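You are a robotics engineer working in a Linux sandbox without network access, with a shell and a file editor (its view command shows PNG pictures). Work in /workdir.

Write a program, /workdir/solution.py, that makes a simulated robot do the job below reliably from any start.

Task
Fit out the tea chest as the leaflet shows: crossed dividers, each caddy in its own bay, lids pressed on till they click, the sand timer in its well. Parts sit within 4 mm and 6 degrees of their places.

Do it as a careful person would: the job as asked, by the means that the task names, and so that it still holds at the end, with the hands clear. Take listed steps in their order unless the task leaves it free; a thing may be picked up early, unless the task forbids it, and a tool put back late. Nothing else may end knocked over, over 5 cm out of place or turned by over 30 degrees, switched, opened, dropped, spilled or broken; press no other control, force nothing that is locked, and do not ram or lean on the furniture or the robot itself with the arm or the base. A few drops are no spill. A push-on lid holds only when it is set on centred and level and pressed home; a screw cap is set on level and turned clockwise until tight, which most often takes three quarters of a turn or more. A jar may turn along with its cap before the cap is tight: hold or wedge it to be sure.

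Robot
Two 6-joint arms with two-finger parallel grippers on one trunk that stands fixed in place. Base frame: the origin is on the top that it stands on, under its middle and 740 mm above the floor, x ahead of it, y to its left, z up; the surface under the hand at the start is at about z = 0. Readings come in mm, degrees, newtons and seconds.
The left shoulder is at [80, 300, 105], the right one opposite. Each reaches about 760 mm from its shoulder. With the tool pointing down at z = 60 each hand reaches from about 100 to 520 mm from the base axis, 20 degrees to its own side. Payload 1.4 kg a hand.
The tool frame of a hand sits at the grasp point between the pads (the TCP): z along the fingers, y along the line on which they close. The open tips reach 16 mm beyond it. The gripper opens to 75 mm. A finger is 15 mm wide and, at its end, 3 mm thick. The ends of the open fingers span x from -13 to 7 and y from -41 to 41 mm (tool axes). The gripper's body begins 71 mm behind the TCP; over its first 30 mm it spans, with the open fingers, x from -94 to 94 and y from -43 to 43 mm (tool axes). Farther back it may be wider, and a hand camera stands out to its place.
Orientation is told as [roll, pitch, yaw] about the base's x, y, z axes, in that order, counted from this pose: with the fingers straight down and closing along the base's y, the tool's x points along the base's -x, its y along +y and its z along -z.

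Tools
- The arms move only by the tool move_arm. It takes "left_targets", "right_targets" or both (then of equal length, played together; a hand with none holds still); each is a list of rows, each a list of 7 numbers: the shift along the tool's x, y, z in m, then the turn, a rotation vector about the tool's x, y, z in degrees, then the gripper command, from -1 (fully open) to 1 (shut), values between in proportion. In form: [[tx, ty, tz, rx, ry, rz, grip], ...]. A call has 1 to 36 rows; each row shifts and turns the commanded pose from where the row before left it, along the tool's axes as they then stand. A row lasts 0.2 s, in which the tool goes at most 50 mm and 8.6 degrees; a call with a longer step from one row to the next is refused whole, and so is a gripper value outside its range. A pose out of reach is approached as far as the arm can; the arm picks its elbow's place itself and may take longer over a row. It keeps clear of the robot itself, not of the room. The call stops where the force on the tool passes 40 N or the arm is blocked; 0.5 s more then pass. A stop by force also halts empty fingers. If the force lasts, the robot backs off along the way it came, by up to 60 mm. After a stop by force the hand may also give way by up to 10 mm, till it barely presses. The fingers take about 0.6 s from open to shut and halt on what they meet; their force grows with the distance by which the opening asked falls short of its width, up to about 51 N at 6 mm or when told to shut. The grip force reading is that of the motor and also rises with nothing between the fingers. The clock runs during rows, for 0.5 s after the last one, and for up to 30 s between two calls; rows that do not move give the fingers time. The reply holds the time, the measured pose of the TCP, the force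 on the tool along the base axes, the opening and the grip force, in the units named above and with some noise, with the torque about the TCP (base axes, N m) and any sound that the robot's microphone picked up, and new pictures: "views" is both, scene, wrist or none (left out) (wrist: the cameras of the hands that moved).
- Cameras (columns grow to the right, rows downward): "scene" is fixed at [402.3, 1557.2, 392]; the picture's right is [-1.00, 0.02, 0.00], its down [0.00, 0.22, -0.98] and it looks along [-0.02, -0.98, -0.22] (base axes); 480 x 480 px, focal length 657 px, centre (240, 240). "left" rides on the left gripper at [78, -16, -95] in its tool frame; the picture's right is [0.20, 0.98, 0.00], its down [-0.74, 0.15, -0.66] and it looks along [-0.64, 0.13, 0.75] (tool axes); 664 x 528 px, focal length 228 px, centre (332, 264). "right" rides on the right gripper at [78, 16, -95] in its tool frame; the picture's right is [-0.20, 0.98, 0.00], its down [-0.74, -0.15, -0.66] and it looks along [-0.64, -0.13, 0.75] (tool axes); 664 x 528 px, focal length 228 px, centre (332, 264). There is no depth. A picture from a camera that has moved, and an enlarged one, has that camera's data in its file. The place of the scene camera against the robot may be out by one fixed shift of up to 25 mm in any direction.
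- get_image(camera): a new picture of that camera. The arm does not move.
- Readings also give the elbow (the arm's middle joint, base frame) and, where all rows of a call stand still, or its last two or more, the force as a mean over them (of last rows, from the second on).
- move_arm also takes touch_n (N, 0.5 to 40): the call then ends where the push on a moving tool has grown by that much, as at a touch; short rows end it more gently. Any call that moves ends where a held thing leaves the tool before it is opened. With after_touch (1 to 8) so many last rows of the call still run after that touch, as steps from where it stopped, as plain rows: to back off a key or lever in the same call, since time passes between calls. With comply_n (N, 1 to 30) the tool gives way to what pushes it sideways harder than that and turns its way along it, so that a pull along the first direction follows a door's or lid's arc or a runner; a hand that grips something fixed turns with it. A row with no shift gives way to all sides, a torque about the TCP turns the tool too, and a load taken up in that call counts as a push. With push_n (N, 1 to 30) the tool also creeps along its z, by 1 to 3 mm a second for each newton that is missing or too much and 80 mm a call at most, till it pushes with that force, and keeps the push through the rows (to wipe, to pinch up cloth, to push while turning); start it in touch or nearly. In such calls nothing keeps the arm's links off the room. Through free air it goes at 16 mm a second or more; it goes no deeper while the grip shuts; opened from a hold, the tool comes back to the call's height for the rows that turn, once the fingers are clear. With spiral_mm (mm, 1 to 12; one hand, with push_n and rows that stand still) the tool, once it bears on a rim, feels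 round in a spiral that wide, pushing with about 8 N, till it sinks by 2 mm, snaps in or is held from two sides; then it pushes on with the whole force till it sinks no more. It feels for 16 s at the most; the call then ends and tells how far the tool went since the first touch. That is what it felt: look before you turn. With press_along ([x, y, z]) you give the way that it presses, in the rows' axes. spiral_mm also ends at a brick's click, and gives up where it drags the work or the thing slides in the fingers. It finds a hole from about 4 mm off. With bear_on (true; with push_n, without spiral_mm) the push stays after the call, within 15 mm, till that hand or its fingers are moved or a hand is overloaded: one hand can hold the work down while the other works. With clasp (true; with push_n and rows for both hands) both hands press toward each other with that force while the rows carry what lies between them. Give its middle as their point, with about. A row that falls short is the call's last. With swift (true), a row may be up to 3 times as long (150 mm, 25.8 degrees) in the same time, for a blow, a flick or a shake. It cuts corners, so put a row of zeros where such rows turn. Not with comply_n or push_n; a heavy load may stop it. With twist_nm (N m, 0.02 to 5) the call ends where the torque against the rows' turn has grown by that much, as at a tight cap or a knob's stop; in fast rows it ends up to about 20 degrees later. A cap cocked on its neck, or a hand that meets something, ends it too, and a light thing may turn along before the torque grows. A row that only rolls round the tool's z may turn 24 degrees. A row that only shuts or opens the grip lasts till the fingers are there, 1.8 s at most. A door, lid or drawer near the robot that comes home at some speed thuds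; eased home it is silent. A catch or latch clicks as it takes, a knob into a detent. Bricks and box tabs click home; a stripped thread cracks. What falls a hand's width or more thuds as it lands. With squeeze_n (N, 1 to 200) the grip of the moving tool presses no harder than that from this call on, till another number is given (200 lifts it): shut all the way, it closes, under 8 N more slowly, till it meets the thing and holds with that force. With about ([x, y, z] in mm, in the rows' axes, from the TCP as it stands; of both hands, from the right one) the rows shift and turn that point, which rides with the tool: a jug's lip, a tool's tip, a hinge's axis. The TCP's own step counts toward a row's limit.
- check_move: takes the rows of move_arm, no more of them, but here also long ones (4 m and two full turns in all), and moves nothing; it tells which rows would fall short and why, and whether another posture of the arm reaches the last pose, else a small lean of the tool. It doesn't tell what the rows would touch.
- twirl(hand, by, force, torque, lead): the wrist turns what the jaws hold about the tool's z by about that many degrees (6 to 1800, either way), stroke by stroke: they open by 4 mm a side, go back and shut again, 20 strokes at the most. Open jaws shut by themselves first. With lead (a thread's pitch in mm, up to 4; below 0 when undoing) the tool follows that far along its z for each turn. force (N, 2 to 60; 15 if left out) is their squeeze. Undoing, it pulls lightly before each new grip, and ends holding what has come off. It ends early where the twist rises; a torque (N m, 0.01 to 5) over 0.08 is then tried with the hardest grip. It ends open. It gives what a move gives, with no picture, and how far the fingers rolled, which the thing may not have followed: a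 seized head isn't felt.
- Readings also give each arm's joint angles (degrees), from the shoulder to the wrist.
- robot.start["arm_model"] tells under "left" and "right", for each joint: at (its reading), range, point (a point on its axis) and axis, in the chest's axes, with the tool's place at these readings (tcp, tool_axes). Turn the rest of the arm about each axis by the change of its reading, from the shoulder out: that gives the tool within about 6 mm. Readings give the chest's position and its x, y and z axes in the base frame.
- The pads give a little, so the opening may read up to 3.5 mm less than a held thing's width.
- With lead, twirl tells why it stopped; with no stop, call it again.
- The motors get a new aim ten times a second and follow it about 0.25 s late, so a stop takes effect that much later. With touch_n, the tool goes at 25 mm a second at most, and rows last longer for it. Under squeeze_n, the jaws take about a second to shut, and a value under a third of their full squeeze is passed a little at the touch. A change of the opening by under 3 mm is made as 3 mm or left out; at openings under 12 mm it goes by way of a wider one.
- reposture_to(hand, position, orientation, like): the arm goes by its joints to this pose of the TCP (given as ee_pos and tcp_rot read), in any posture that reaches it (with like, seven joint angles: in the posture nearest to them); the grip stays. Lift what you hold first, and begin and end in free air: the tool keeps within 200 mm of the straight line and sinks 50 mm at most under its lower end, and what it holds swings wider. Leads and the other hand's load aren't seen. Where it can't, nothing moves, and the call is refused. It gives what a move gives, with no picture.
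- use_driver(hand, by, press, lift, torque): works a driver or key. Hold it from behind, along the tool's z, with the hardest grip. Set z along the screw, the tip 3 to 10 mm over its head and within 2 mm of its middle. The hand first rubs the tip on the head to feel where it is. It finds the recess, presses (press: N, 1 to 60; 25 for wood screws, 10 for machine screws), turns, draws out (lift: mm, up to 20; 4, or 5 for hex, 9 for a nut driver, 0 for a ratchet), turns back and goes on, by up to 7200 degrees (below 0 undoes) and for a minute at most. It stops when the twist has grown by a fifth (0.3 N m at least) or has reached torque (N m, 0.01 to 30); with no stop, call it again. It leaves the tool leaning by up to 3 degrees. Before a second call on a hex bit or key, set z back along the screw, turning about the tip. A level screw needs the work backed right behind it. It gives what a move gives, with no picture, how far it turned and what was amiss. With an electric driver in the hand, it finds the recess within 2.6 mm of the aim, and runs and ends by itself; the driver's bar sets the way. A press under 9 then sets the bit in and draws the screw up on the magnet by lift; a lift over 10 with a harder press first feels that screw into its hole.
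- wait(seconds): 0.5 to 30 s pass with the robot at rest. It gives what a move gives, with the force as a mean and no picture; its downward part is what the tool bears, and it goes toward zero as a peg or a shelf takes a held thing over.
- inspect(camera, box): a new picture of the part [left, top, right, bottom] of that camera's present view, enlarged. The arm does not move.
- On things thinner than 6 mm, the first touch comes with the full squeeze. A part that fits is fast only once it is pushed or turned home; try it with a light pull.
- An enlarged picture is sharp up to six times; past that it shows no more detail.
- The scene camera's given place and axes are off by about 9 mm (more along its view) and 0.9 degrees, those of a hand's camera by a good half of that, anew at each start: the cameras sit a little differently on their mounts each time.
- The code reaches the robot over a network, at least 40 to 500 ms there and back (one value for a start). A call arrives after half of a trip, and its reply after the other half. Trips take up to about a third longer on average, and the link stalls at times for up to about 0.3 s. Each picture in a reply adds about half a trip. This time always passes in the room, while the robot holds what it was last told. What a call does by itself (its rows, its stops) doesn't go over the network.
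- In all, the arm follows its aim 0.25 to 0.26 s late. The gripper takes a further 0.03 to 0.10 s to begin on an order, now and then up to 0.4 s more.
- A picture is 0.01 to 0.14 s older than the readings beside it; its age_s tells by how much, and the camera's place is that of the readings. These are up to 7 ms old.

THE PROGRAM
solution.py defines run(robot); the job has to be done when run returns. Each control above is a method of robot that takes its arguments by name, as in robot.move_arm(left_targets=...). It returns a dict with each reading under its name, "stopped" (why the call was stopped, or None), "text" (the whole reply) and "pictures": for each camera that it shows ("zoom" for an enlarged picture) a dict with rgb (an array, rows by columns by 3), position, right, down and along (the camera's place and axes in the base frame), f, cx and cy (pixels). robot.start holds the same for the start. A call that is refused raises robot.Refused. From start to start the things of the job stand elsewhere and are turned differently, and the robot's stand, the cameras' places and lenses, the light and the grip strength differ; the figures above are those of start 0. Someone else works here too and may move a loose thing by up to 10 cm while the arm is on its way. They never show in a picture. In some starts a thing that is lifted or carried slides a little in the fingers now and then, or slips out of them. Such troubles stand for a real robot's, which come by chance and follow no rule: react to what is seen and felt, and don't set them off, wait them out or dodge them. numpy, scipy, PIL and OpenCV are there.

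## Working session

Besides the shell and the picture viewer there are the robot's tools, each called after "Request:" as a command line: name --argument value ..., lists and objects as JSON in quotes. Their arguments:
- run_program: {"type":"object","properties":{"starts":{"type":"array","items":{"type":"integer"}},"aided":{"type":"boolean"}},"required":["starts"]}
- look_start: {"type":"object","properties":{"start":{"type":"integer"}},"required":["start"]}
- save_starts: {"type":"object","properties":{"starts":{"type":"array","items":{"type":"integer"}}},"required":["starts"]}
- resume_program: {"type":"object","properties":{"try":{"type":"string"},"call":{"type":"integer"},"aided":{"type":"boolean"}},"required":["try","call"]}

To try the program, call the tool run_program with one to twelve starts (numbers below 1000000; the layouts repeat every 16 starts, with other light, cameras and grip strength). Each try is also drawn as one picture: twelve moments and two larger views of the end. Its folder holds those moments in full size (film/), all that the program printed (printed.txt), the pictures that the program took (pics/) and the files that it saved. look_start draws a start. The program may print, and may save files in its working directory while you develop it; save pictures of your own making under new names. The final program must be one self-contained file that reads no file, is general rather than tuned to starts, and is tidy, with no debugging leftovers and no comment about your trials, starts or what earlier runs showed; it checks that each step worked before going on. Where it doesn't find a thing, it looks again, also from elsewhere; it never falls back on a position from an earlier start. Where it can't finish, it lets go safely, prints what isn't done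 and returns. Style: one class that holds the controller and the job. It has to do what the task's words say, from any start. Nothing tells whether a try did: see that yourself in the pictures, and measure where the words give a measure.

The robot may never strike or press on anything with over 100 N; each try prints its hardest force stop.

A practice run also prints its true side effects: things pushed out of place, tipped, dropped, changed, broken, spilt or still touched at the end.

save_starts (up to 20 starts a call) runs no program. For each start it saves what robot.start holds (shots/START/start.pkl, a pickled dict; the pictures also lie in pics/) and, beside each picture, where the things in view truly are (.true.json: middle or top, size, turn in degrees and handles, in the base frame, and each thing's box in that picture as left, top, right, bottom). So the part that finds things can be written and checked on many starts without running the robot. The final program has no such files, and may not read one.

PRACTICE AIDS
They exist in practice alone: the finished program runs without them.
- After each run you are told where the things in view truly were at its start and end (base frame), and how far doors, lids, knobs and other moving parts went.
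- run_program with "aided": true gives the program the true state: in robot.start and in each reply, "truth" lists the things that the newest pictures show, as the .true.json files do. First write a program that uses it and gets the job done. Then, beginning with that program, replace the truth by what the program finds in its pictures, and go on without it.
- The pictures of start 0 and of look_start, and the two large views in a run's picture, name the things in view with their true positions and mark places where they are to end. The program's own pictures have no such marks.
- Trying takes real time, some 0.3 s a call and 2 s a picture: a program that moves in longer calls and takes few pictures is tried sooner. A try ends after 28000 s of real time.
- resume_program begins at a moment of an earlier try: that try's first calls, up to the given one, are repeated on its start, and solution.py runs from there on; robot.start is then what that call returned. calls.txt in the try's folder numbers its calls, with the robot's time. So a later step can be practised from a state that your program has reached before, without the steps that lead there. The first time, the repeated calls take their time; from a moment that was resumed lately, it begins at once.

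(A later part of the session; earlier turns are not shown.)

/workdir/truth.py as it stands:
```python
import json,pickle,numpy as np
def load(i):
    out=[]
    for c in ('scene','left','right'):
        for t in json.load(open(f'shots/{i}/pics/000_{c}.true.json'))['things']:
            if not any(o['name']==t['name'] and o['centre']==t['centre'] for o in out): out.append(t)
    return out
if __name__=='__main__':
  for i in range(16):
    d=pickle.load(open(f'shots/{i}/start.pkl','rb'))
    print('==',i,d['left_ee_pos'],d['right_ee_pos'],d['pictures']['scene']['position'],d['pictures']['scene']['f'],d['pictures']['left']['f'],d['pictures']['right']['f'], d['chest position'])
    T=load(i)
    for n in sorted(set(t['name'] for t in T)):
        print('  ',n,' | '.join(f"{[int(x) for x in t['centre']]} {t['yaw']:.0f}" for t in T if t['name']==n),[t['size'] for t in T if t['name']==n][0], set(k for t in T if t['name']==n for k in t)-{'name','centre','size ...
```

Request:
run_program --starts '[1,11,12,0]' --aided true

```text
start 1: the program ran to its end; ended at 1 s after 6 calls; force stops 0; side effects: none; picture: runs/003_start1/film.png
truly, at the start (base frame, mm): tea chest middle [265.0, 173.0, 26.0], turned -53.0 degrees; pale divider middle [476.0, 281.0, 30.0], turned -46.0 degrees; dark divider middle [439.0, 245.0, 30.0], turned -46.0 degrees; tea caddy middle [87.0, -155.0, 37.0], turned -102.0 degrees; tea caddy middle [360.0, 330.0, 37.0], turned -59.0 degrees; tea caddy middle [229.0, 1.0, 37.0], turned -47.0 degrees; tea caddy middle [325.0, -128.0, 37.0], turned -127.0 degrees; sand timer middle [118.0, 153.0, 39.0], turned 44.0 degrees; caddy lid middle [504.0, 453.0, 14.0], turned 75.0 degrees; caddy lid middle [749.0, 372.0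, 14.0], turned 128.0 degrees; caddy lid middle [471.0, 127.0, 14.0], turned 131.0 degrees; caddy lid middle [623.0, 265.0, 14.0], turned 24.0 degrees; divider stand middle [457.0, 263.0, 10.0], turned -136.0 degrees; leaflet middle [603.0, -39.0, 133.0], turned -134.0 degrees
truly, at the end (base frame, mm): tea chest middle [265.0, 173.0, 26.0], turned -53.0 degrees; pale divider middle [476.0, 281.0, 30.0], turned -46.0 degrees; dark divider middle [439.0, 245.0, 30.0], turned -46.0 degrees; tea caddy middle [87.0, -155.0, 37.0], turned -102.0 degrees; tea caddy middle [360.0, 330.0, 37.0], turned -59.0 degrees; tea caddy middle [229.0, 1.0, 37.0], turned -47.0 degrees; tea caddy middle [325.0, -128.0, 37.0], turned -127.0 degrees; sand timer middle [118.0, 153.0, 39.0], turned 44.0 degrees; caddy lid middle [504.0, 453.0, 14.0], turned 75.0 degrees; caddy lid middle [749.0, 372.0, 14.0], turned 128.0 degrees; caddy lid middle [471.0, 127.0, 14.0], turned 131.0 degrees; caddy lid middle [623.0, 265.0, 14.0], turned 24.0 degrees; divider stand middle [457.0, 263.0, 10.0], turned -136.0 degrees; leaflet middle [603.0, -39.0, 133.0], turned -134.0 degrees
 [8.0, 51.0]}, {'name': 'tea caddy', 'centre': [87.0, -155.0, 37.0], 'size': [50.0, 50.0, 74.0], 'yaw': -102.0, 'tilt': 0, 'foot_top_z': [0.0, 74.0]}, {'name': 'tea caddy', 'centre': [360.0, 330.0, 37.0], 'size': [50.0, 50.0, 74.0], 'yaw': -59.0, 'tilt': 0, 'foot_top_z': [0.0, 74.0]}, {'name': 'tea caddy', 'centre': [229.0, 1.0, 37.0], 'size': [50.0, 50.0, 74.0], 'yaw': -47.0, 'tilt': 0, 'foot_top_z': [0.0, 74.0]}, {'name': 'tea caddy', 'centre': [325.0, -128.0, 37.0], 'size': [50.0, 50.0, 74.0], 'yaw': -127.0, 'tilt': 0, 'foot_top_z': [0.0, 74.0]}, {'name': 'sand timer', 'centre': [118.0, 153.0, 39.0], 'size': [28.0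, 28.0, 78.0], 'yaw': 44.0, 'tilt': 0, 'foot_top_z': [0.0, 78.0]}, {'name': 'caddy lid', 'centre': [504.0, 453.0, 14.0], 'size': [50.0, 50.0, 28.0], 'yaw': 75.0, 'tilt': 0, 'foot_top_z': [0.0, 28.0]}, {'name': 'caddy lid', 'centre': [749.0, 372.0, 14.0], 'size': [50.0, 50.0, 28.0], 'yaw': 128.0, 'tilt': 0, 'foot_top_z': [0.0, 28.0]}, {'name': 'caddy lid', 'centre': [471.0, 127.0, 14.0], 'size': [50.0, 50.0, 28.0], 'yaw': 131.0, 'tilt': 0, 'foot_top_z': [0.0, 28.0]}, {'name': 'caddy lid', 'centre': [623.0, 265.0, 14.0], 'size': [50.0, 50.0, 28.0], 'yaw': 24.0, 'tilt': 0, 'foot_top_z': [0.0, 28.0]}, {'name': 'divider stand', 'centre': [457.0, 263.0, 10.0], 'size': [100.0, 90.0, 20.0], 'yaw': -136.0, 'tilt': 0, 'foot_top_z': [0.0, 20.0]}, {'name': 'leaflet', 'centre': [603.0, -39.0, 133.0], 'size': [420.0, 193.0, 265.0], 'yaw': -134.0, 'tilt': 0, 'foot_top_z': [0.0, 265.0]}]
tea chest [138, 242, 257, 361] (480, 480, 3) 1837.2 411.4 -8.1 dict_keys(['stopped', 'text', '4.03 times; it has an f, cx and cy of its own', 'truth', 'pictures'])
tea caddy [304, 377, 384, 457] (480, 480, 3) 2732.8 -384.0 -822.0 dict_keys(['stopped', 'text', '6.00 times; it has an f, cx and cy of its own', 'truth', 'pictures'])
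sand timer [147, 325, 227, 405] (480, 480, 3) 2732.8 558.0 -510.0 dict_keys(['stopped', 'text', '6.00 times; it has an f, cx and cy of its own', 'truth', 'pictures'])
caddy lid [78, 162, 158, 242] (480, 480, 3) 2732.8 972.0 468.0 dict_keys(['stopped', 'text', '6.00 times; it has an f, cx and cy of its own', 'truth', 'pictures'])
divider stand [144, 190, 224, 270] (480, 480, 3) 2732.8 576.0 300.0 dict_keys(['stopped', 'text', '6.00 times; it has an f, cx and cy of its own', 'truth', 'pictures'])
leaflet [203, 55, 438, 289] (480, 480, 3) 930.3 75.6 378.9 dict_keys(['stopped', 'text', '2.04 times; it has an f, cx and cy of its own', 'truth', 'pictures'])

start 11: the program ran to its end; ended at 1 s after 6 calls; force stops 0; side effects: none; picture: runs/003_start11/film.png
truly, at the start (base frame, mm): tea chest middle [378.0, 146.0, 26.0], turned -41.0 degrees; pale divider middle [408.0, 411.0, 30.0], turned -29.0 degrees; dark divider middle [383.0, 365.0, 30.0], turned -29.0 degrees; tea caddy middle [329.0, -18.0, 37.0], turned 42.0 degrees; tea caddy middle [241.0, 55.0, 37.0], turned 33.0 degrees; tea caddy middle [257.0, 303.0, 37.0], turned 86.0 degrees; tea caddy middle [159.0, -7.0, 37.0], turned -75.0 degrees; sand timer middle [119.0, 166.0, 39.0], turned -125.0 degrees; caddy lid middle [778.0, 351.0, 14.0], turned -19.0 degrees; caddy lid middle [567.0, 313.0, 14.0], turned 87.0 degrees; caddy lid middle [592.0, 578.0, 14.0], turned 123.0 degrees; caddy lid middle [672.0, 515.0, 14.0], turned 39.0 degrees; divider stand middle [396.0, 388.0, 10.0], turned -119.0 degrees; leaflet middle [538.0, -46.0, 133.0], turned -135.0 degrees
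truly, at the end (base frame, mm): tea chest middle [378.0, 146.0, 26.0], turned -41.0 degrees; pale divider middle [408.0, 411.0, 30.0], turned -29.0 degrees; dark divider middle [383.0, 365.0, 30.0], turned -29.0 degrees; tea caddy middle [329.0, -18.0, 37.0], turned 42.0 degrees; tea caddy middle [241.0, 55.0, 37.0], turned 33.0 degrees; tea caddy middle [257.0, 303.0, 37.0], turned 86.0 degrees; tea caddy middle [159.0, -7.0, 37.0], turned -75.0 degrees; sand timer middle [119.0, 166.0, 39.0], turned -125.0 degrees; caddy lid middle [778.0, 351.0, 14.0], turned -19.0 degrees; caddy lid middle [567.0, 313.0, 14.0], turned 87.0 degrees; caddy lid middle [592.0, 578.0, 14.0], turned 123.0 degrees; caddy lid middle [672.0, 515.0, 14.0], turned 39.0 degrees; divider stand middle [396.0, 388.0, 10.0], turned -119.0 degrees; leaflet middle [538.0, -46.0, 133.0], turned -135.0 degrees
_z': [8.0, 51.0]}, {'name': 'tea caddy', 'centre': [329.0, -18.0, 37.0], 'size': [50.0, 50.0, 74.0], 'yaw': 42.0, 'tilt': 0, 'foot_top_z': [0.0, 74.0]}, {'name': 'tea caddy', 'centre': [241.0, 55.0, 37.0], 'size': [50.0, 50.0, 74.0], 'yaw': 33.0, 'tilt': 0, 'foot_top_z': [0.0, 74.0]}, {'name': 'tea caddy', 'centre': [257.0, 303.0, 37.0], 'size': [50.0, 50.0, 74.0], 'yaw': 86.0, 'tilt': 0, 'foot_top_z': [0.0, 74.0]}, {'name': 'tea caddy', 'centre': [159.0, -7.0, 37.0], 'size': [50.0, 50.0, 74.0], 'yaw': -75.0, 'tilt': 0, 'foot_top_z': [0.0, 74.0]}, {'name': 'sand timer', 'centre': [119.0, 166.0, 39.0], 'size': [28.0, 28.0, 78.0], 'yaw': -125.0, 'tilt': 0, 'foot_top_z': [0.0, 78.0]}, {'name': 'caddy lid', 'centre': [778.0, 351.0, 14.0], 'size': [50.0, 50.0, 28.0], 'yaw': -19.0, 'tilt': 0, 'foot_top_z': [0.0, 28.0]}, {'name': 'caddy lid', 'centre': [567.0, 313.0, 14.0], 'size': [50.0, 50.0, 28.0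], 'yaw': 87.0, 'tilt': 0, 'foot_top_z': [0.0, 28.0]}, {'name': 'caddy lid', 'centre': [592.0, 578.0, 14.0], 'size': [50.0, 50.0, 28.0], 'yaw': 123.0, 'tilt': 0, 'foot_top_z': [0.0, 28.0]}, {'name': 'caddy lid', 'centre': [672.0, 515.0, 14.0], 'size': [50.0, 50.0, 28.0], 'yaw': 39.0, 'tilt': 0, 'foot_top_z': [0.0, 28.0]}, {'name': 'divider stand', 'centre': [396.0, 388.0, 10.0], 'size': [100.0, 90.0, 20.0], 'yaw': -119.0, 'tilt': 0, 'foot_top_z': [0.0, 20.0]}, {'name': 'leaflet', 'centre': [538.0, -46.0, 133.0], 'size': [420.0, 193.0, 265.0], 'yaw': -135.0, 'tilt': 0, 'foot_top_z': [0.0, 265.0]}]
tea chest [190, 174, 297, 281] (480, 480, 3) 2025.2 224.3 296.1 dict_keys(['stopped', 'text', '4.49 times; it has an f, cx and cy of its own', 'truth', 'pictures'])
tea caddy [249, 138, 329, 218] (480, 480, 3) 2708.7 -54.0 612.0 dict_keys(['stopped', 'text', '6.00 times; it has an f, cx and cy of its own', 'truth', 'pictures'])
sand timer [302, 237, 382, 317] (480, 480, 3) 2708.7 -372.0 18.0 dict_keys(['stopped', 'text', '6.00 times; it has an f, cx and cy of its own', 'truth', 'pictures'])
caddy lid [20, 195, 100, 275] (480, 480, 3) 2708.7 1320.0 270.0 dict_keys(['stopped', 'text', '6.00 times; it has an f, cx and cy of its own', 'truth', 'pictures'])
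divider stand [152, 276, 232, 356] (480, 480, 3) 2708.7 528.0 -216.0 dict_keys(['stopped', 'text', '6.00 times; it has an f, cx and cy of its own', 'truth', 'pictures'])
leaflet [101, 0, 333, 232] (480, 480, 3) 934.0 287.6 496.6 dict_keys(['stopped', 'text', '2.07 times; it has an f, cx and cy of its own', 'truth', 'pictures'])

start 12: the program ran to its end; ended at 2 s after 6 calls; force stops 0; side effects: none; picture: runs/003_start12/film.png
truly, at the start (base frame, mm): tea chest middle [365.0, -134.0, 26.0], turned 87.0 degrees; pale divider middle [236.0, 44.0, 30.0], turned 41.0 degrees; dark divider middle [270.0, 6.0, 30.0], turned 41.0 degrees; tea caddy middle [514.0, -248.0, 37.0], turned -13.0 degrees; tea caddy middle [586.0, -436.0, 37.0], turned -115.0 degrees; tea caddy middle [342.0, -433.0, 37.0], turned 99.0 degrees; tea caddy middle [629.0, -267.0, 37.0], turned 57.0 degrees; sand timer middle [468.0, -360.0, 39.0], turned -147.0 degrees; caddy lid middle [285.0, 145.0, 14.0], turned 140.0 degrees; caddy lid middle [86.0, 102.0, 14.0], turned -69.0 degrees; caddy lid middle [-14.0, 141.0, 14.0], turned -2.0 degrees; caddy lid middle [32.0, -149.0, 14.0], turned 36.0 degrees; divider stand middle [253.0, 25.0, 10.0], turned -49.0 degrees; leaflet middle [638.0, -36.0, 133.0], turned -47.0 degrees
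truly, at the end (base frame, mm): tea chest middle [365.0, -134.0, 26.0], turned 87.0 degrees; pale divider middle [236.0, 44.0, 30.0], turned 41.0 degrees; dark divider middle [270.0, 6.0, 30.0], turned 41.0 degrees; tea caddy middle [514.0, -248.0, 37.0], turned -13.0 degrees; tea caddy middle [586.0, -436.0, 37.0], turned -115.0 degrees; tea caddy middle [342.0, -433.0, 37.0], turned 99.0 degrees; tea caddy middle [629.0, -267.0, 37.0], turned 57.0 degrees; sand timer middle [468.0, -360.0, 39.0], turned -147.0 degrees; caddy lid middle [285.0, 145.0, 14.0], turned 140.0 degrees; caddy lid middle [86.0, 102.0, 14.0], turned -69.0 degrees; caddy lid middle [-14.0, 141.0, 14.0], turned -2.0 degrees; caddy lid middle [32.0, -149.0, 14.0], turned 36.0 degrees; divider stand middle [253.0, 25.0, 10.0], turned -49.0 degrees; leaflet middle [638.0, -36.0, 133.0], turned -47.0 degrees
[8.0, 51.0]}, {'name': 'tea caddy', 'centre': [514.0, -248.0, 37.0], 'size': [50.0, 50.0, 74.0], 'yaw': -13.0, 'tilt': 0, 'foot_top_z': [0.0, 74.0]}, {'name': 'tea caddy', 'centre': [586.0, -436.0, 37.0], 'size': [50.0, 50.0, 74.0], 'yaw': -115.0, 'tilt': 0, 'foot_top_z': [0.0, 74.0]}, {'name': 'tea caddy', 'centre': [342.0, -433.0, 37.0], 'size': [50.0, 50.0, 74.0], 'yaw': 99.0, 'tilt': 0, 'foot_top_z': [0.0, 74.0]}, {'name': 'tea caddy', 'centre': [629.0, -267.0, 37.0], 'size': [50.0, 50.0, 74.0], 'yaw': 57.0, 'tilt': 0, 'foot_top_z': [0.0, 74.0]}, {'name': 'sand timer', 'centre': [468.0, -360.0, 39.0], 'size': [28.0, 28.0, 78.0], 'yaw': -147.0, 'tilt': 0, 'foot_top_z': [0.0, 78.0]}, {'name': 'caddy lid', 'centre': [285.0, 145.0, 14.0], 'size': [50.0, 50.0, 28.0], 'yaw': 140.0, 'tilt': 0, 'foot_top_z': [0.0, 28.0]}, {'name': 'caddy lid', 'centre': [86.0, 102.0, 14.0], 'size': [50.0, 50.0, 28.0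], 'yaw': -69.0, 'tilt': 0, 'foot_top_z': [0.0, 28.0]}, {'name': 'caddy lid', 'centre': [-14.0, 141.0, 14.0], 'size': [50.0, 50.0, 28.0], 'yaw': -2.0, 'tilt': 0, 'foot_top_z': [0.0, 28.0]}, {'name': 'caddy lid', 'centre': [32.0, -149.0, 14.0], 'size': [50.0, 50.0, 28.0], 'yaw': 36.0, 'tilt': 0, 'foot_top_z': [0.0, 28.0]}, {'name': 'divider stand', 'centre': [253.0, 25.0, 10.0], 'size': [100.0, 90.0, 20.0], 'yaw': -49.0, 'tilt': 0, 'foot_top_z': [0.0, 20.0]}, {'name': 'leaflet', 'centre': [638.0, -36.0, 133.0], 'size': [420.0, 193.0, 265.0], 'yaw': -47.0, 'tilt': 0, 'foot_top_z': [0.0, 265.0]}]
tea chest [190, 152, 310, 272] (480, 480, 3) 1954.6 200.0 352.0 dict_keys(['stopped', 'text', '4.00 times; it has an f, cx and cy of its own', 'truth', 'pictures'])
tea caddy [280, 123, 360, 203] (480, 480, 3) 2931.9 -240.0 702.0 dict_keys(['stopped', 'text', '6.00 times; it has an f, cx and cy of its own', 'truth', 'pictures'])
sand timer [325, 156, 405, 236] (480, 480, 3) 2931.9 -510.0 504.0 dict_keys(['stopped', 'text', '6.00 times; it has an f, cx and cy of its own', 'truth', 'pictures'])
caddy lid [76, 171, 156, 251] (480, 480, 3) 2931.9 984.0 414.0 dict_keys(['stopped', 'text', '6.00 times; it has an f, cx and cy of its own', 'truth', 'pictures'])
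divider stand [124, 201, 204, 281] (480, 480, 3) 2931.9 696.0 234.0 dict_keys(['stopped', 'text', '6.00 times; it has an f, cx and cy of its own', 'truth', 'pictures'])
leaflet [113, 0, 375, 195] (480, 480, 3) 895.3 232.7 439.7 dict_keys(['stopped', 'text', '1.83 times; it has an f, cx and cy of its own', 'truth', 'pictures'])

start 0: the program ran to its end; ended at 1 s after 6 calls; force stops 0; side effects: none; picture: runs/003_start0/film.png
truly, at the start (base frame, mm): tea chest middle [379.0, 189.0, 26.0], turned -127.0 degrees; pale divider middle [559.0, 328.0, 30.0], turned -56.0 degrees; dark divider middle [516.0, 299.0, 30.0], turned -56.0 degrees; tea caddy middle [247.0, 308.0, 37.0], turned -170.0 degrees; tea caddy middle [174.0, 206.0, 37.0], turned 58.0 degrees; tea caddy middle [267.0, -2.0, 37.0], turned -145.0 degrees; tea caddy middle [213.0, 93.0, 37.0], turned 163.0 degrees; sand timer middle [136.0, -17.0, 39.0], turned 28.0 degrees; caddy lid middle [349.0, 409.0, 14.0], turned -52.0 degrees; caddy lid middle [642.0, 593.0, 14.0], turned 68.0 degrees; caddy lid middle [486.0, 459.0, 14.0], turned 160.0 degrees; caddy lid middle [465.0, 578.0, 14.0], turned -58.0 degrees; divider stand middle [537.0, 314.0, 10.0], turned -146.0 degrees; leaflet middle [603.0, 70.0, 133.0], turned -124.0 degrees
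truly, at the end (base frame, mm): tea chest middle [379.0, 189.0, 26.0], turned -127.0 degrees; pale divider middle [559.0, 328.0, 30.0], turned -56.0 degrees; dark divider middle [516.0, 299.0, 30.0], turned -56.0 degrees; tea caddy middle [247.0, 308.0, 37.0], turned -170.0 degrees; tea caddy middle [174.0, 206.0, 37.0], turned 58.0 degrees; tea caddy middle [267.0, -2.0, 37.0], turned -145.0 degrees; tea caddy middle [213.0, 93.0, 37.0], turned 163.0 degrees; sand timer middle [136.0, -17.0, 39.0], turned 28.0 degrees; caddy lid middle [349.0, 409.0, 14.0], turned -52.0 degrees; caddy lid middle [642.0, 593.0, 14.0], turned 68.0 degrees; caddy lid middle [486.0, 459.0, 14.0], turned 160.0 degrees; caddy lid middle [465.0, 578.0, 14.0], turned -58.0 degrees; divider stand middle [537.0, 314.0, 10.0], turned -146.0 degrees; leaflet middle [603.0, 70.0, 133.0], turned -124.0 degrees
 [8.0, 51.0]}, {'name': 'tea caddy', 'centre': [247.0, 308.0, 37.0], 'size': [50.0, 50.0, 74.0], 'yaw': -170.0, 'tilt': 0, 'foot_top_z': [0.0, 74.0]}, {'name': 'tea caddy', 'centre': [174.0, 206.0, 37.0], 'size': [50.0, 50.0, 74.0], 'yaw': 58.0, 'tilt': 0, 'foot_top_z': [0.0, 74.0]}, {'name': 'tea caddy', 'centre': [267.0, -2.0, 37.0], 'size': [50.0, 50.0, 74.0], 'yaw': -145.0, 'tilt': 0, 'foot_top_z': [0.0, 74.0]}, {'name': 'tea caddy', 'centre': [213.0, 93.0, 37.0], 'size': [50.0, 50.0, 74.0], 'yaw': 163.0, 'tilt': 0, 'foot_top_z': [0.0, 74.0]}, {'name': 'sand timer', 'centre': [136.0, -17.0, 39.0], 'size': [28.0, 28.0, 78.0], 'yaw': 28.0, 'tilt': 0, 'foot_top_z': [0.0, 78.0]}, {'name': 'caddy lid', 'centre': [349.0, 409.0, 14.0], 'size': [50.0, 50.0, 28.0], 'yaw': -52.0, 'tilt': 0, 'foot_top_z': [0.0, 28.0]}, {'name': 'caddy lid', 'centre': [642.0, 593.0, 14.0], 'size': [50.0, 50.0, 28.0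], 'yaw': 68.0, 'tilt': 0, 'foot_top_z': [0.0, 28.0]}, {'name': 'caddy lid', 'centre': [486.0, 459.0, 14.0], 'size': [50.0, 50.0, 28.0], 'yaw': 160.0, 'tilt': 0, 'foot_top_z': [0.0, 28.0]}, {'name': 'caddy lid', 'centre': [465.0, 578.0, 14.0], 'size': [50.0, 50.0, 28.0], 'yaw': -58.0, 'tilt': 0, 'foot_top_z': [0.0, 28.0]}, {'name': 'divider stand', 'centre': [537.0, 314.0, 10.0], 'size': [100.0, 90.0, 20.0], 'yaw': -146.0, 'tilt': 0, 'foot_top_z': [0.0, 20.0]}, {'name': 'leaflet', 'centre': [603.0, 70.0, 133.0], 'size': [420.0, 193.0, 265.0], 'yaw': -124.0, 'tilt': 0, 'foot_top_z': [0.0, 265.0]}]
tea chest [176, 208, 296, 328] (480, 480, 3) 2629.5 256.0 128.0 dict_keys(['stopped', 'text', '4.00 times; it has an f, cx and cy of its own', 'truth', 'pictures'])
tea caddy [264, 238, 344, 318] (480, 480, 3) 3944.3 -144.0 12.0 dict_keys(['stopped', 'text', '6.00 times; it has an f, cx and cy of its own', 'truth', 'pictures'])
sand timer [293, 201, 373, 281] (480, 480, 3) 3944.3 -318.0 234.0 dict_keys(['stopped', 'text', '6.00 times; it has an f, cx and cy of its own', 'truth', 'pictures'])
caddy lid [214, 265, 294, 345] (480, 480, 3) 3944.3 156.0 -150.0 dict_keys(['stopped', 'text', '6.00 times; it has an f, cx and cy of its own', 'truth', 'pictures'])
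divider stand [117, 253, 197, 333] (480, 480, 3) 3944.3 738.0 -78.0 dict_keys(['stopped', 'text', '6.00 times; it has an f, cx and cy of its own', 'truth', 'pictures'])
leaflet [17, 90, 257, 330] (480, 480, 3) 1314.8 446.0 300.0 dict_keys(['stopped', 'text', '2.00 times; it has an f, cx and cy of its own', 'truth', 'pictures'])
```

```bash
cd /workdir && ls runs/003_start1 runs/003_start1/* && cat runs/003_start1/calls.txt && cat > mont.py <<'E'
import sys,numpy as np
from PIL import Image
def mont(files,out,cols=3,size=None):
    ims=[Image.open(f).convert('RGB') if isinstance(f,str) else Image.fromarray(f) for f in files]
    if size: ims=[i.resize((int(i.width*size),int(i.height*size)),Image.LANCZOS) for i in ims]
    w=max(i.width for i in ims);h=max(i.height for i in ims)
    rows=(len(ims)+cols-1)//cols
    M=Image.new('RGB',(w*min(cols,len(ims)),h*rows))
    for k,i in enumerate(ims): M.paste(i,((k%cols)*w,(k//cols)*h))
    M.save(out)
if __name__=='__main__':
    mont(sys.argv[4:],sys.argv[1],int(sys.argv[2]),float(sys.argv[3]))
E
python3 mont.py v/a.png 2 1.6 runs/003_start{1,11,12,0}/z_leaflet.png; python3 mont.py v/b.png 4 1 runs/003_start{1,11,12,0}/z_{tea_chest,divider_stand,caddy_lid,tea_caddy}.png
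```

```text
runs/003_start1/calls.txt
runs/003_start1/film.png
runs/003_start1/printed.txt
runs/003_start1/solution.py
runs/003_start1/z_caddy_lid.png
runs/003_start1/z_divider_stand.png
runs/003_start1/z_leaflet.png
runs/003_start1/z_sand_timer.png
runs/003_start1/z_tea_caddy.png
runs/003_start1/z_tea_chest.png

runs/003_start1:
calls.txt
film
film.png
pics
printed.txt
solution.py
z_caddy_lid.png
z_divider_stand.png
z_leaflet.png
z_sand_timer.png
z_tea_caddy.png
z_tea_chest.png

runs/003_start1/film:
00_0s.png
01_0s.png
02_0s.png
03_0s.png
04_0s.png
05_0s.png
06_1s.png
07_1s.png
08_1s.png
09_1s.png
10_1s.png
11_1s.png

runs/003_start1/pics:
000_left.json
000_left.png
000_right.json
000_right.png
000_scene.json
000_scene.png
001_zoom.json
001_zoom.png
002_zoom.json
002_zoom.png
003_zoom.json
003_zoom.png
004_zoom.json
004_zoom.png
005_zoom.json
005_zoom.png
006_zoom.json
006_zoom.png
1 0.1 s inspect
2 0.3 s inspect
3 0.6 s inspect
4 0.8 s inspect
5 1.1 s inspect
6 1.3 s inspect
```

View /workdir/v/a.png

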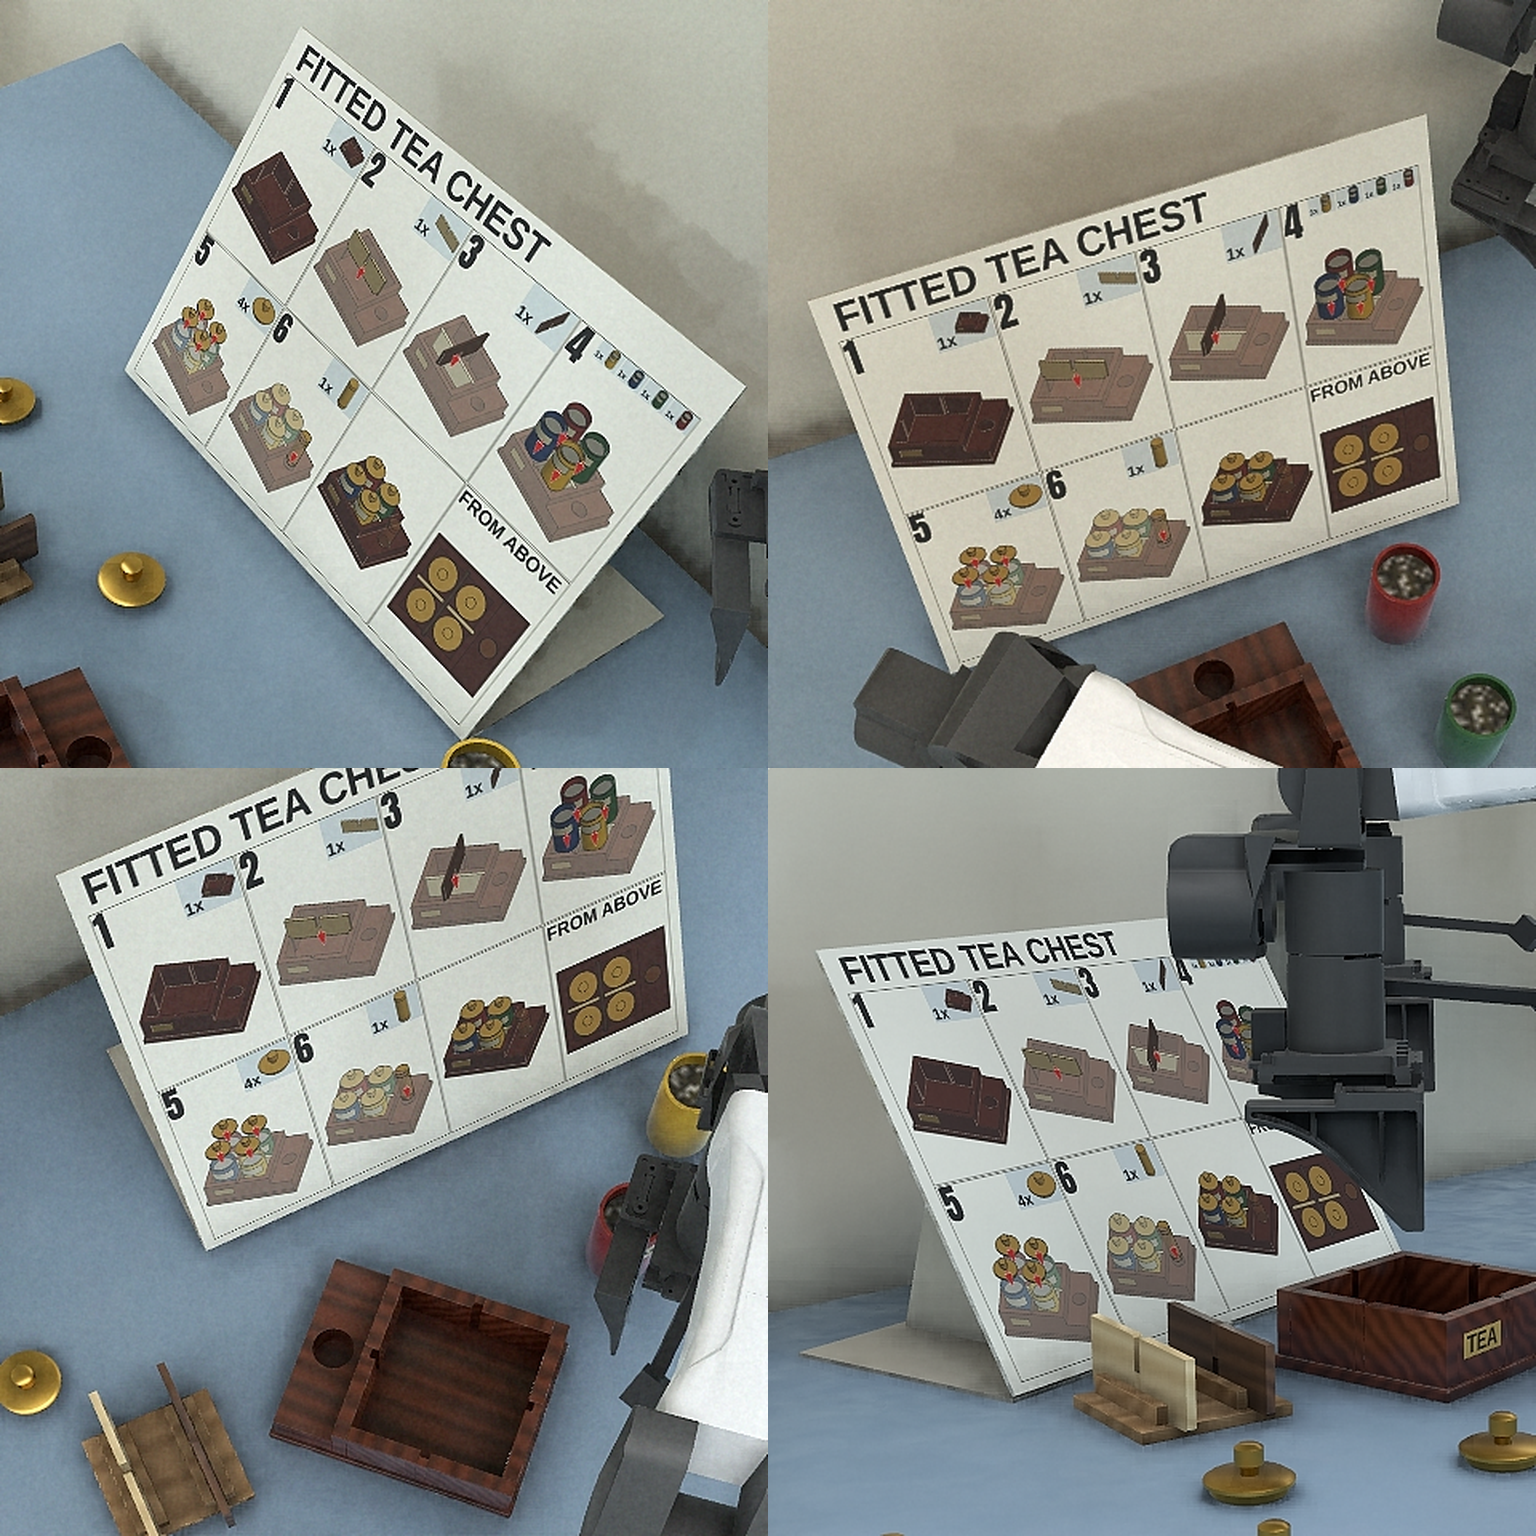

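View /workdir/v/b.png

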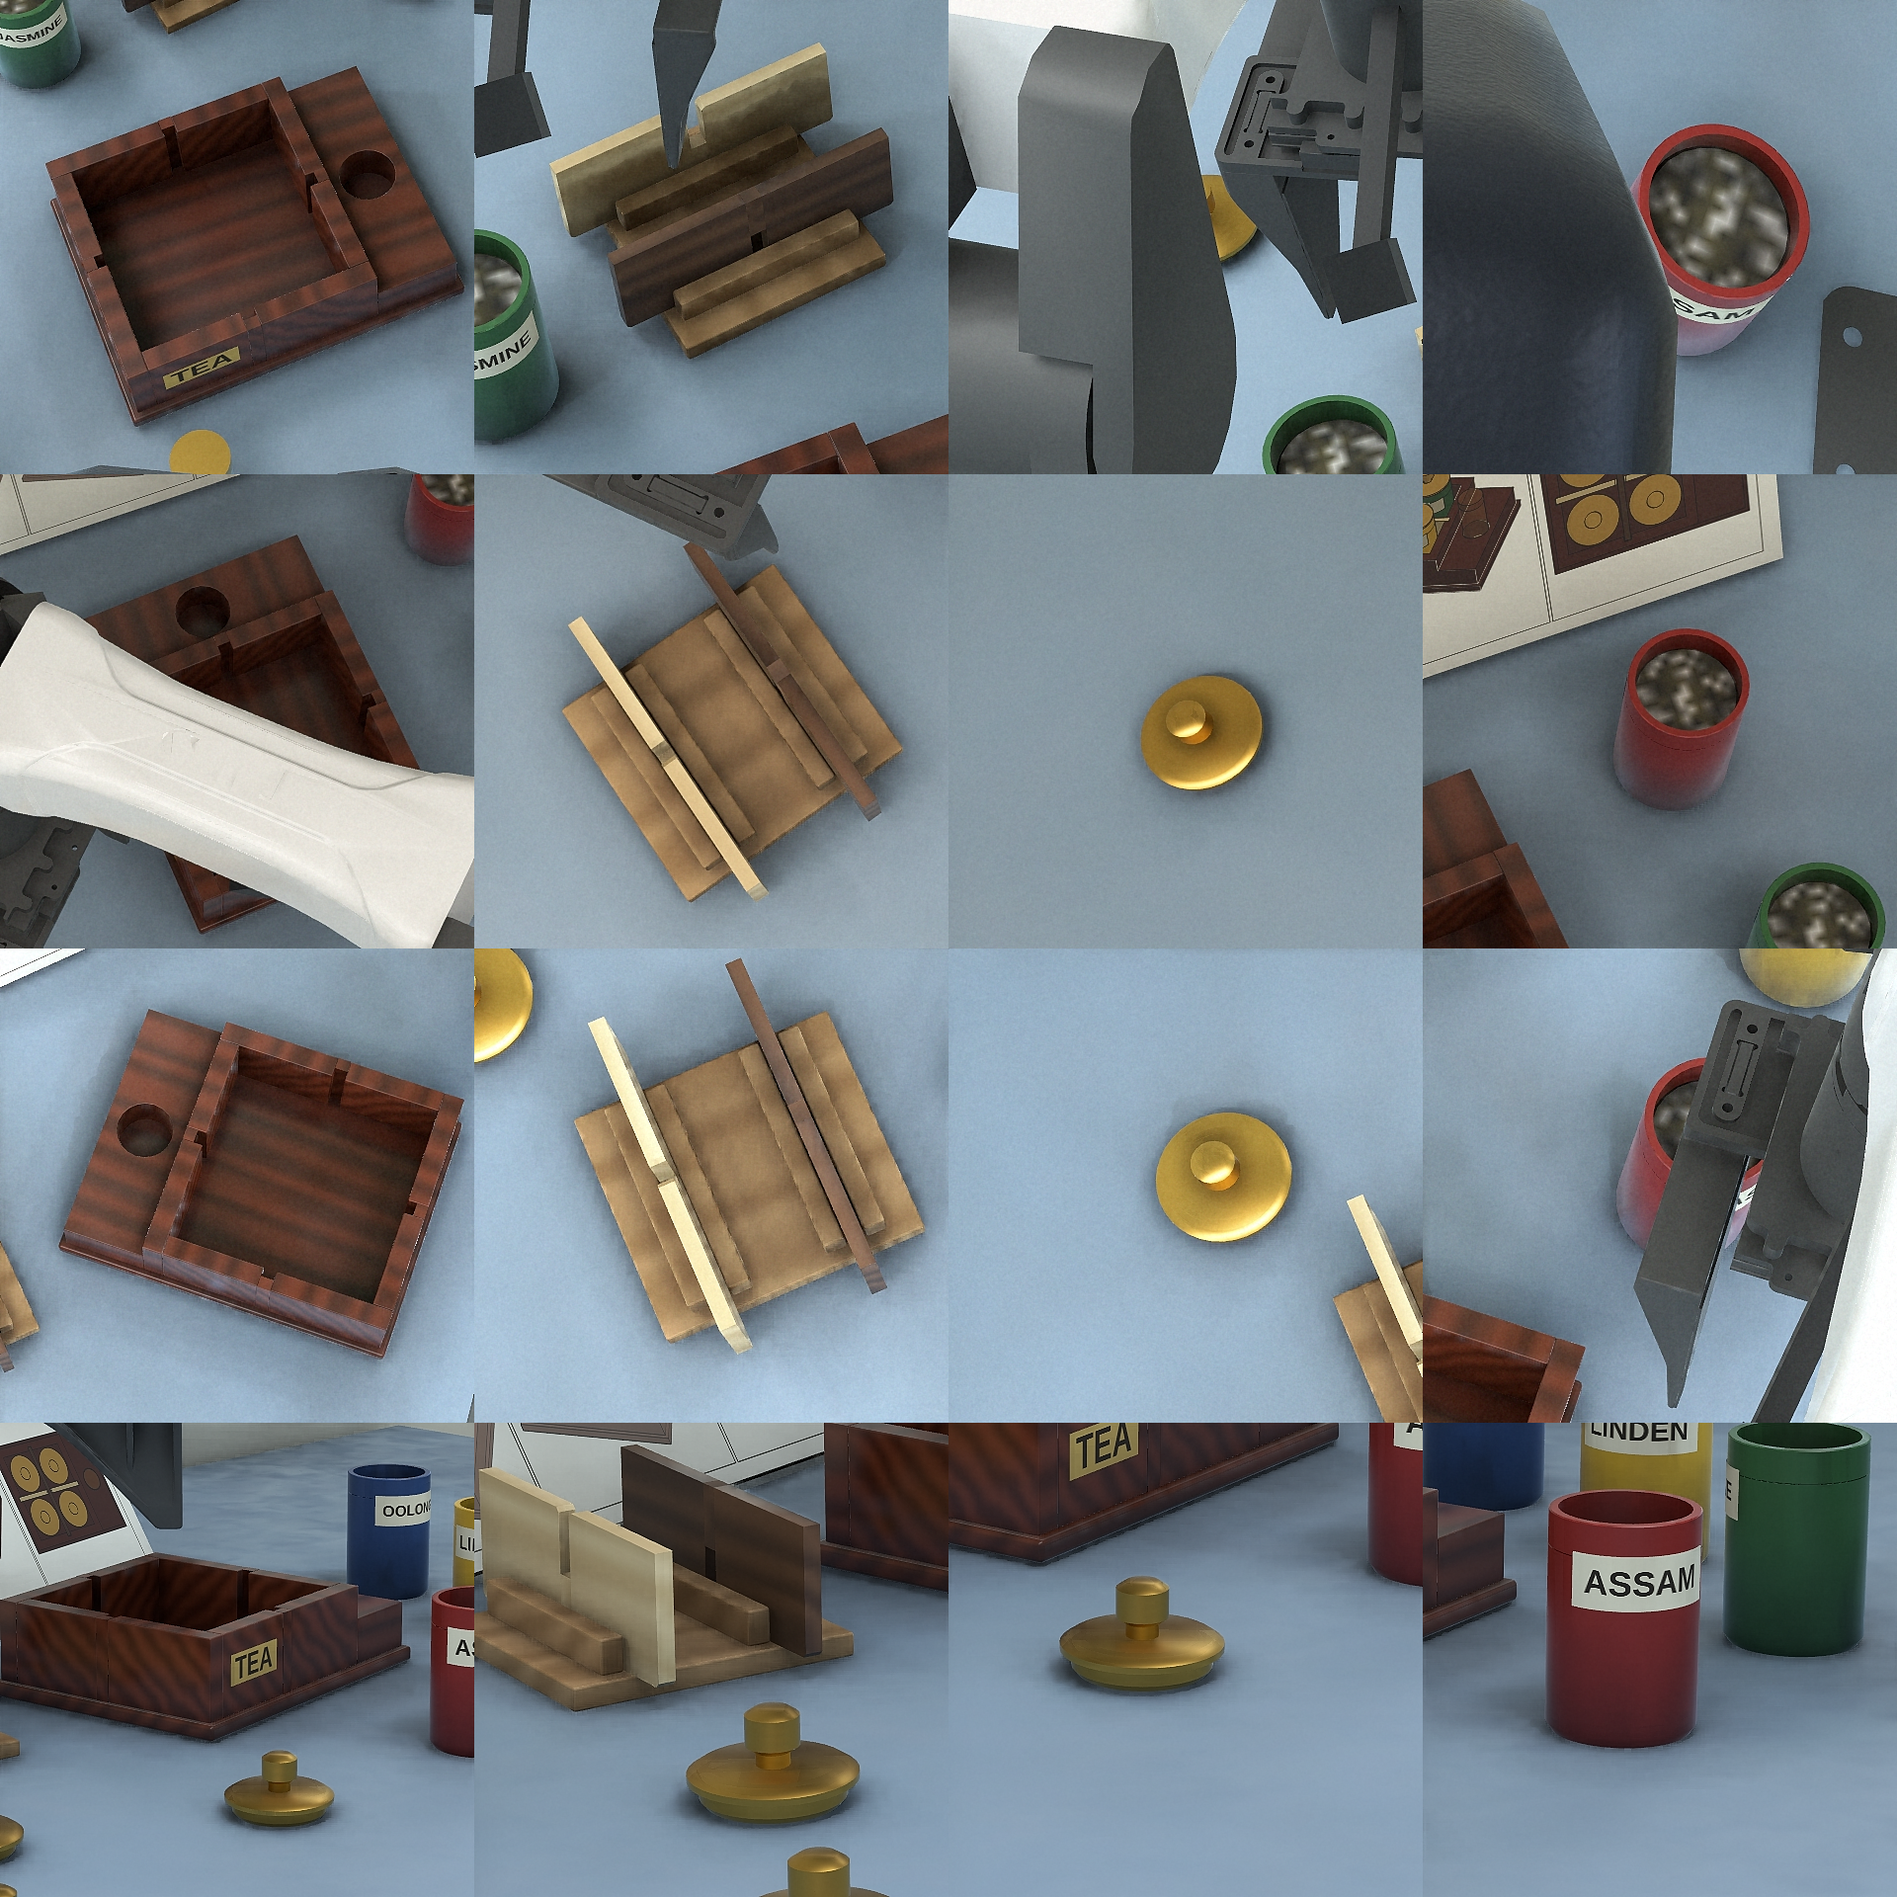

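Request:
save_starts --starts '[17,19,20,23,27,28,31,33,35,43,44,47,1001,1003,1004,1007,50003,50011,50012,777777]'

```text
shots/17: start.pkl, pics/000_scene.true.json, pics/000_right.true.json, pics/000_left.true.json
shots/19: start.pkl, pics/000_scene.true.json, pics/000_right.true.json, pics/000_left.true.json
shots/20: start.pkl, pics/000_scene.true.json, pics/000_right.true.json, pics/000_left.true.json
shots/23: start.pkl, pics/000_scene.true.json, pics/000_right.true.json, pics/000_left.true.json
shots/27: start.pkl, pics/000_scene.true.json, pics/000_right.true.json, pics/000_left.true.json
shots/28: start.pkl, pics/000_scene.true.json, pics/000_right.true.json, pics/000_left.true.json
shots/31: start.pkl, pics/000_scene.true.json, pics/000_right.true.json, pics/000_left.true.json
shots/33: start.pkl, pics/000_scene.true.json, pics/000_right.true.json, pics/000_left.true.json
shots/35: start.pkl, pics/000_scene.true.json, pics/000_right.true.json, pics/000_left.true.json
shots/43: start.pkl, pics/000_scene.true.json, pics/000_right.true.json, pics/000_left.true.json
shots/44: start.pkl, pics/000_scene.true.json, pics/000_right.true.json, pics/000_left.true.json
shots/47: start.pkl, pics/000_scene.true.json, pics/000_right.true.json, pics/000_left.true.json
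shots/1001: start.pkl, pics/000_scene.true.json, pics/000_right.true.json, pics/000_left.true.json
shots/1003: start.pkl, pics/000_scene.true.json, pics/000_right.true.json, pics/000_left.true.json
shots/1004: start.pkl, pics/000_scene.true.json, pics/000_right.true.json, pics/000_left.true.json
shots/1007: start.pkl, pics/000_scene.true.json, pics/000_right.true.json, pics/000_left.true.json
shots/50003: start.pkl, pics/000_scene.true.json, pics/000_right.true.json, pics/000_left.true.json
shots/50011: start.pkl, pics/000_scene.true.json, pics/000_right.true.json, pics/000_left.true.json
shots/50012: start.pkl, pics/000_scene.true.json, pics/000_right.true.json, pics/000_left.true.json
shots/777777: start.pkl, pics/000_scene.true.json, pics/000_right.true.json, pics/000_left.true.json
```

```bash
cd /workdir && cat > t1.py <<'E'
import pickle,numpy as np,cv2,os
from truth import load
from mont import mont
ims=[]
for i in sorted(int(x) for x in os.listdir('shots')):
    p=pickle.load(open(f'shots/{i}/start.pkl','rb'))['pictures']['scene']
    L=[t for t in load(i) if t['name']=='leaflet'][0]
    a=np.radians(L['yaw']);ex=np.array([np.cos(a),np.sin(a),0]);ey=np.array([-np.sin(a),np.cos(a),0])
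    c=np.array(L['centre']);c[2]=0
    o=c-ey*96; up=ey*np.sin(np.radians(28))+np.array([0,0,np.cos(np.radians(28))])
    u,v=np.meshgrid(np.linspace(60,240,160),np.linspace(290,110,160))
    X=o+u[...,None]*ex+v[...,None]*up-p['position']
    z=X@p['along']
    im=cv2.remap(p['rgb'],(p['cx']+p['f']*(X@p['right'])/z).astype('f4'),(p['cy']+p['f']*(X@p['down'])/z).astype('f4'),cv2.INTER_CUBIC)
    cv2.putText(im,str(i),(2,14),0,.5,(255,0,255),1)
    ims.append(im)
    if i>15: print(i,i%16,[ (t['centre'],t['yaw'],t['size']) for t in load(i) if t['name']=='tea chest'],p['position'])
mont(ims,'v/a.png',9)
E
python3 t1.py
```

```text
17 1 [([265.0, 173.0, 26.0], -53.0, [187.0, 142.0, 52.0])] [ 559.4  914.8 1177.8]
19 3 [([389.0, -246.0, 26.0], 74.0, [187.0, 142.0, 52.0])] [  59.5 -302.8 1075.8]
20 4 [([343.0, 177.0, 26.0], -111.0, [187.0, 142.0, 52.0])] [ 203.2  487.  1115.7]
23 7 [([435.0, 125.0, 26.0], 147.0, [187.0, 142.0, 52.0])] [ 678.7 1121.5  973.7]
27 11 [([378.0, 146.0, 26.0], -41.0, [187.0, 142.0, 52.0])] [ 755.1 1391.2 1329.1]
28 12 [([365.0, -134.0, 26.0], 87.0, [187.0, 142.0, 52.0])] [-355.4  223.3  652.7]
31 15 [([373.0, -133.0, 26.0], -45.0, [187.0, 142.0, 52.0])] [-678.   109.   829.4]
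33 1 [([265.0, 173.0, 26.0], -53.0, [187.0, 142.0, 52.0])] [-166.1  -35.7  904.5]
35 3 [([389.0, -246.0, 26.0], 74.0, [187.0, 142.0, 52.0])] [-135.7 -121.2 1382. ]
43 11 [([378.0, 146.0, 26.0], -41.0, [187.0, 142.0, 52.0])] [-389.7  116.1  649.7]
44 12 [([365.0, -134.0, 26.0], 87.0, [187.0, 142.0, 52.0])] [  310.2 -1159.6  1434.3]
47 15 [([373.0, -133.0, 26.0], -45.0, [187.0, 142.0, 52.0])] [-641.6   88.8  892.2]
1001 9 [([261.0, 338.0, 26.0], -60.0, [187.0, 142.0, 52.0])] [-1541.2   138.3  1356.6]
1003 11 [([378.0, 146.0, 26.0], -41.0, [187.0, 142.0, 52.0])] [ 475.2 1223.1  962.6]
1004 12 [([365.0, -134.0, 26.0], 87.0, [187.0, 142.0, 52.0])] [  545.7 -1099.1  1469.5]
1007 15 [([373.0, -133.0, 26.0], -45.0, [187.0, 142.0, 52.0])] [-700.2  -32.2  828. ]
50003 3 [([389.0, -246.0, 26.0], 74.0, [187.0, 142.0, 52.0])] [-158.1  632.5 1038.9]
50011 11 [([378.0, 146.0, 26.0], -41.0, [187.0, 142.0, 52.0])] [ 713.2 1836.3  449. ]
50012 12 [([365.0, -134.0, 26.0], 87.0, [187.0, 142.0, 52.0])] [ 433.  -898.9 1127.6]
777777 1 [([265.0, 173.0, 26.0], -53.0, [187.0, 142.0, 52.0])] [-335.6 -181.3  662.9]
```

View /workdir/v/a.png

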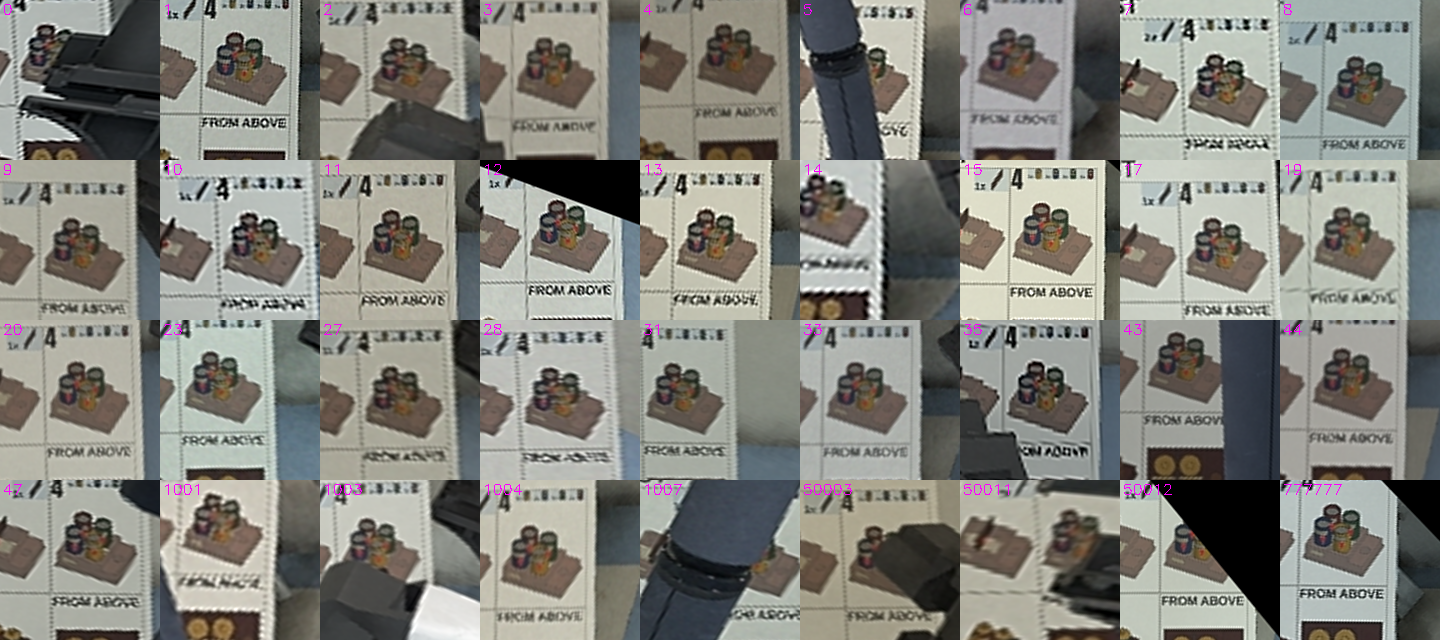

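```bash
cd /workdir && cat > solution.py <<'E'
import numpy as np, pickle, os, sys, time
from PIL import Image
from scipy.spatial.transform import Rotation as Rot
R0=np.diag([-1.,1,-1])
def run(robot):
    s=robot.start
    log=open('log.txt','w')
    def P(*a): print(*a,file=log,flush=True)
    for n,b in dict(p4=[250,55,310,115],p5=[150,145,210,205],p6=[188,130,248,190],p7=[222,115,312,175],p23=[175,60,265,130]).items():
        try: Image.fromarray(robot.inspect(camera='scene',box=b)['pictures']['zoom']['rgb']).save(n+'.png')
        except robot.Refused as e: P(e)
    def mv(tag,rows,**k):
        t=time.time()
        o=robot.move_arm(left_targets=rows,**k)
        P(tag,o['clock'],o['left_ee_pos'],o['left_tcp_rot'],o['left_wrist_force'],o['left_joint angles'],o['stopped'],round(time.time()-t,2))
        return o
    o=mv('zero',[[0,0,0,0,0,0,-1]]); P(o['text'])
    for i in range(3): mv('zero',[[0,0,0,0,0,0,-1]]*2)
    for ax in range(3):
        for sg in (1,-1):
            for i in range(8):
                r=[0,0,0,0,0,0,-1]; r[ax]=sg*0.001*(-1 if ax==2 else 1)
                mv(f'ax{ax} {sg}',[r])
    for ax in (3,4,5):
        for sg in (1,-1):
            for i in range(5):
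                r=[0,0,0,0,0,0,-1]; r[ax]=sg*0.5
                mv(f'ax{ax} {sg}',[r])
    o=robot.check_move(left_targets=[[-0.2,0,0,0,0,0,-1]]); P(o)
    o=robot.check_move(left_targets=[[0,0,-0.05,0,0,0,-1],[0,0,-0.05,0,0,0,-1]]); P(o)
    o=robot.wait(seconds=1); P(o['text'])
    o=mv('shut',[[0,0,0,0,0,0,1]],views='wrist'); P(o['text'])
    t=time.time()
    o=robot.inspect(camera='left',box=[232,164,432,364]); P(o['text'],o['pictures']['zoom']['rgb'].shape,time.time()-t)
    o=robot.inspect(camera='left',box=[166,132,498,396]); P(o['text'],o['pictures']['zoom']['rgb'].shape)
    o=robot.inspect(camera='left',box=[100,200,560,300]); P(o['text'],o['pictures']['zoom']['rgb'].shape)
E
```

```text
(no output)
```

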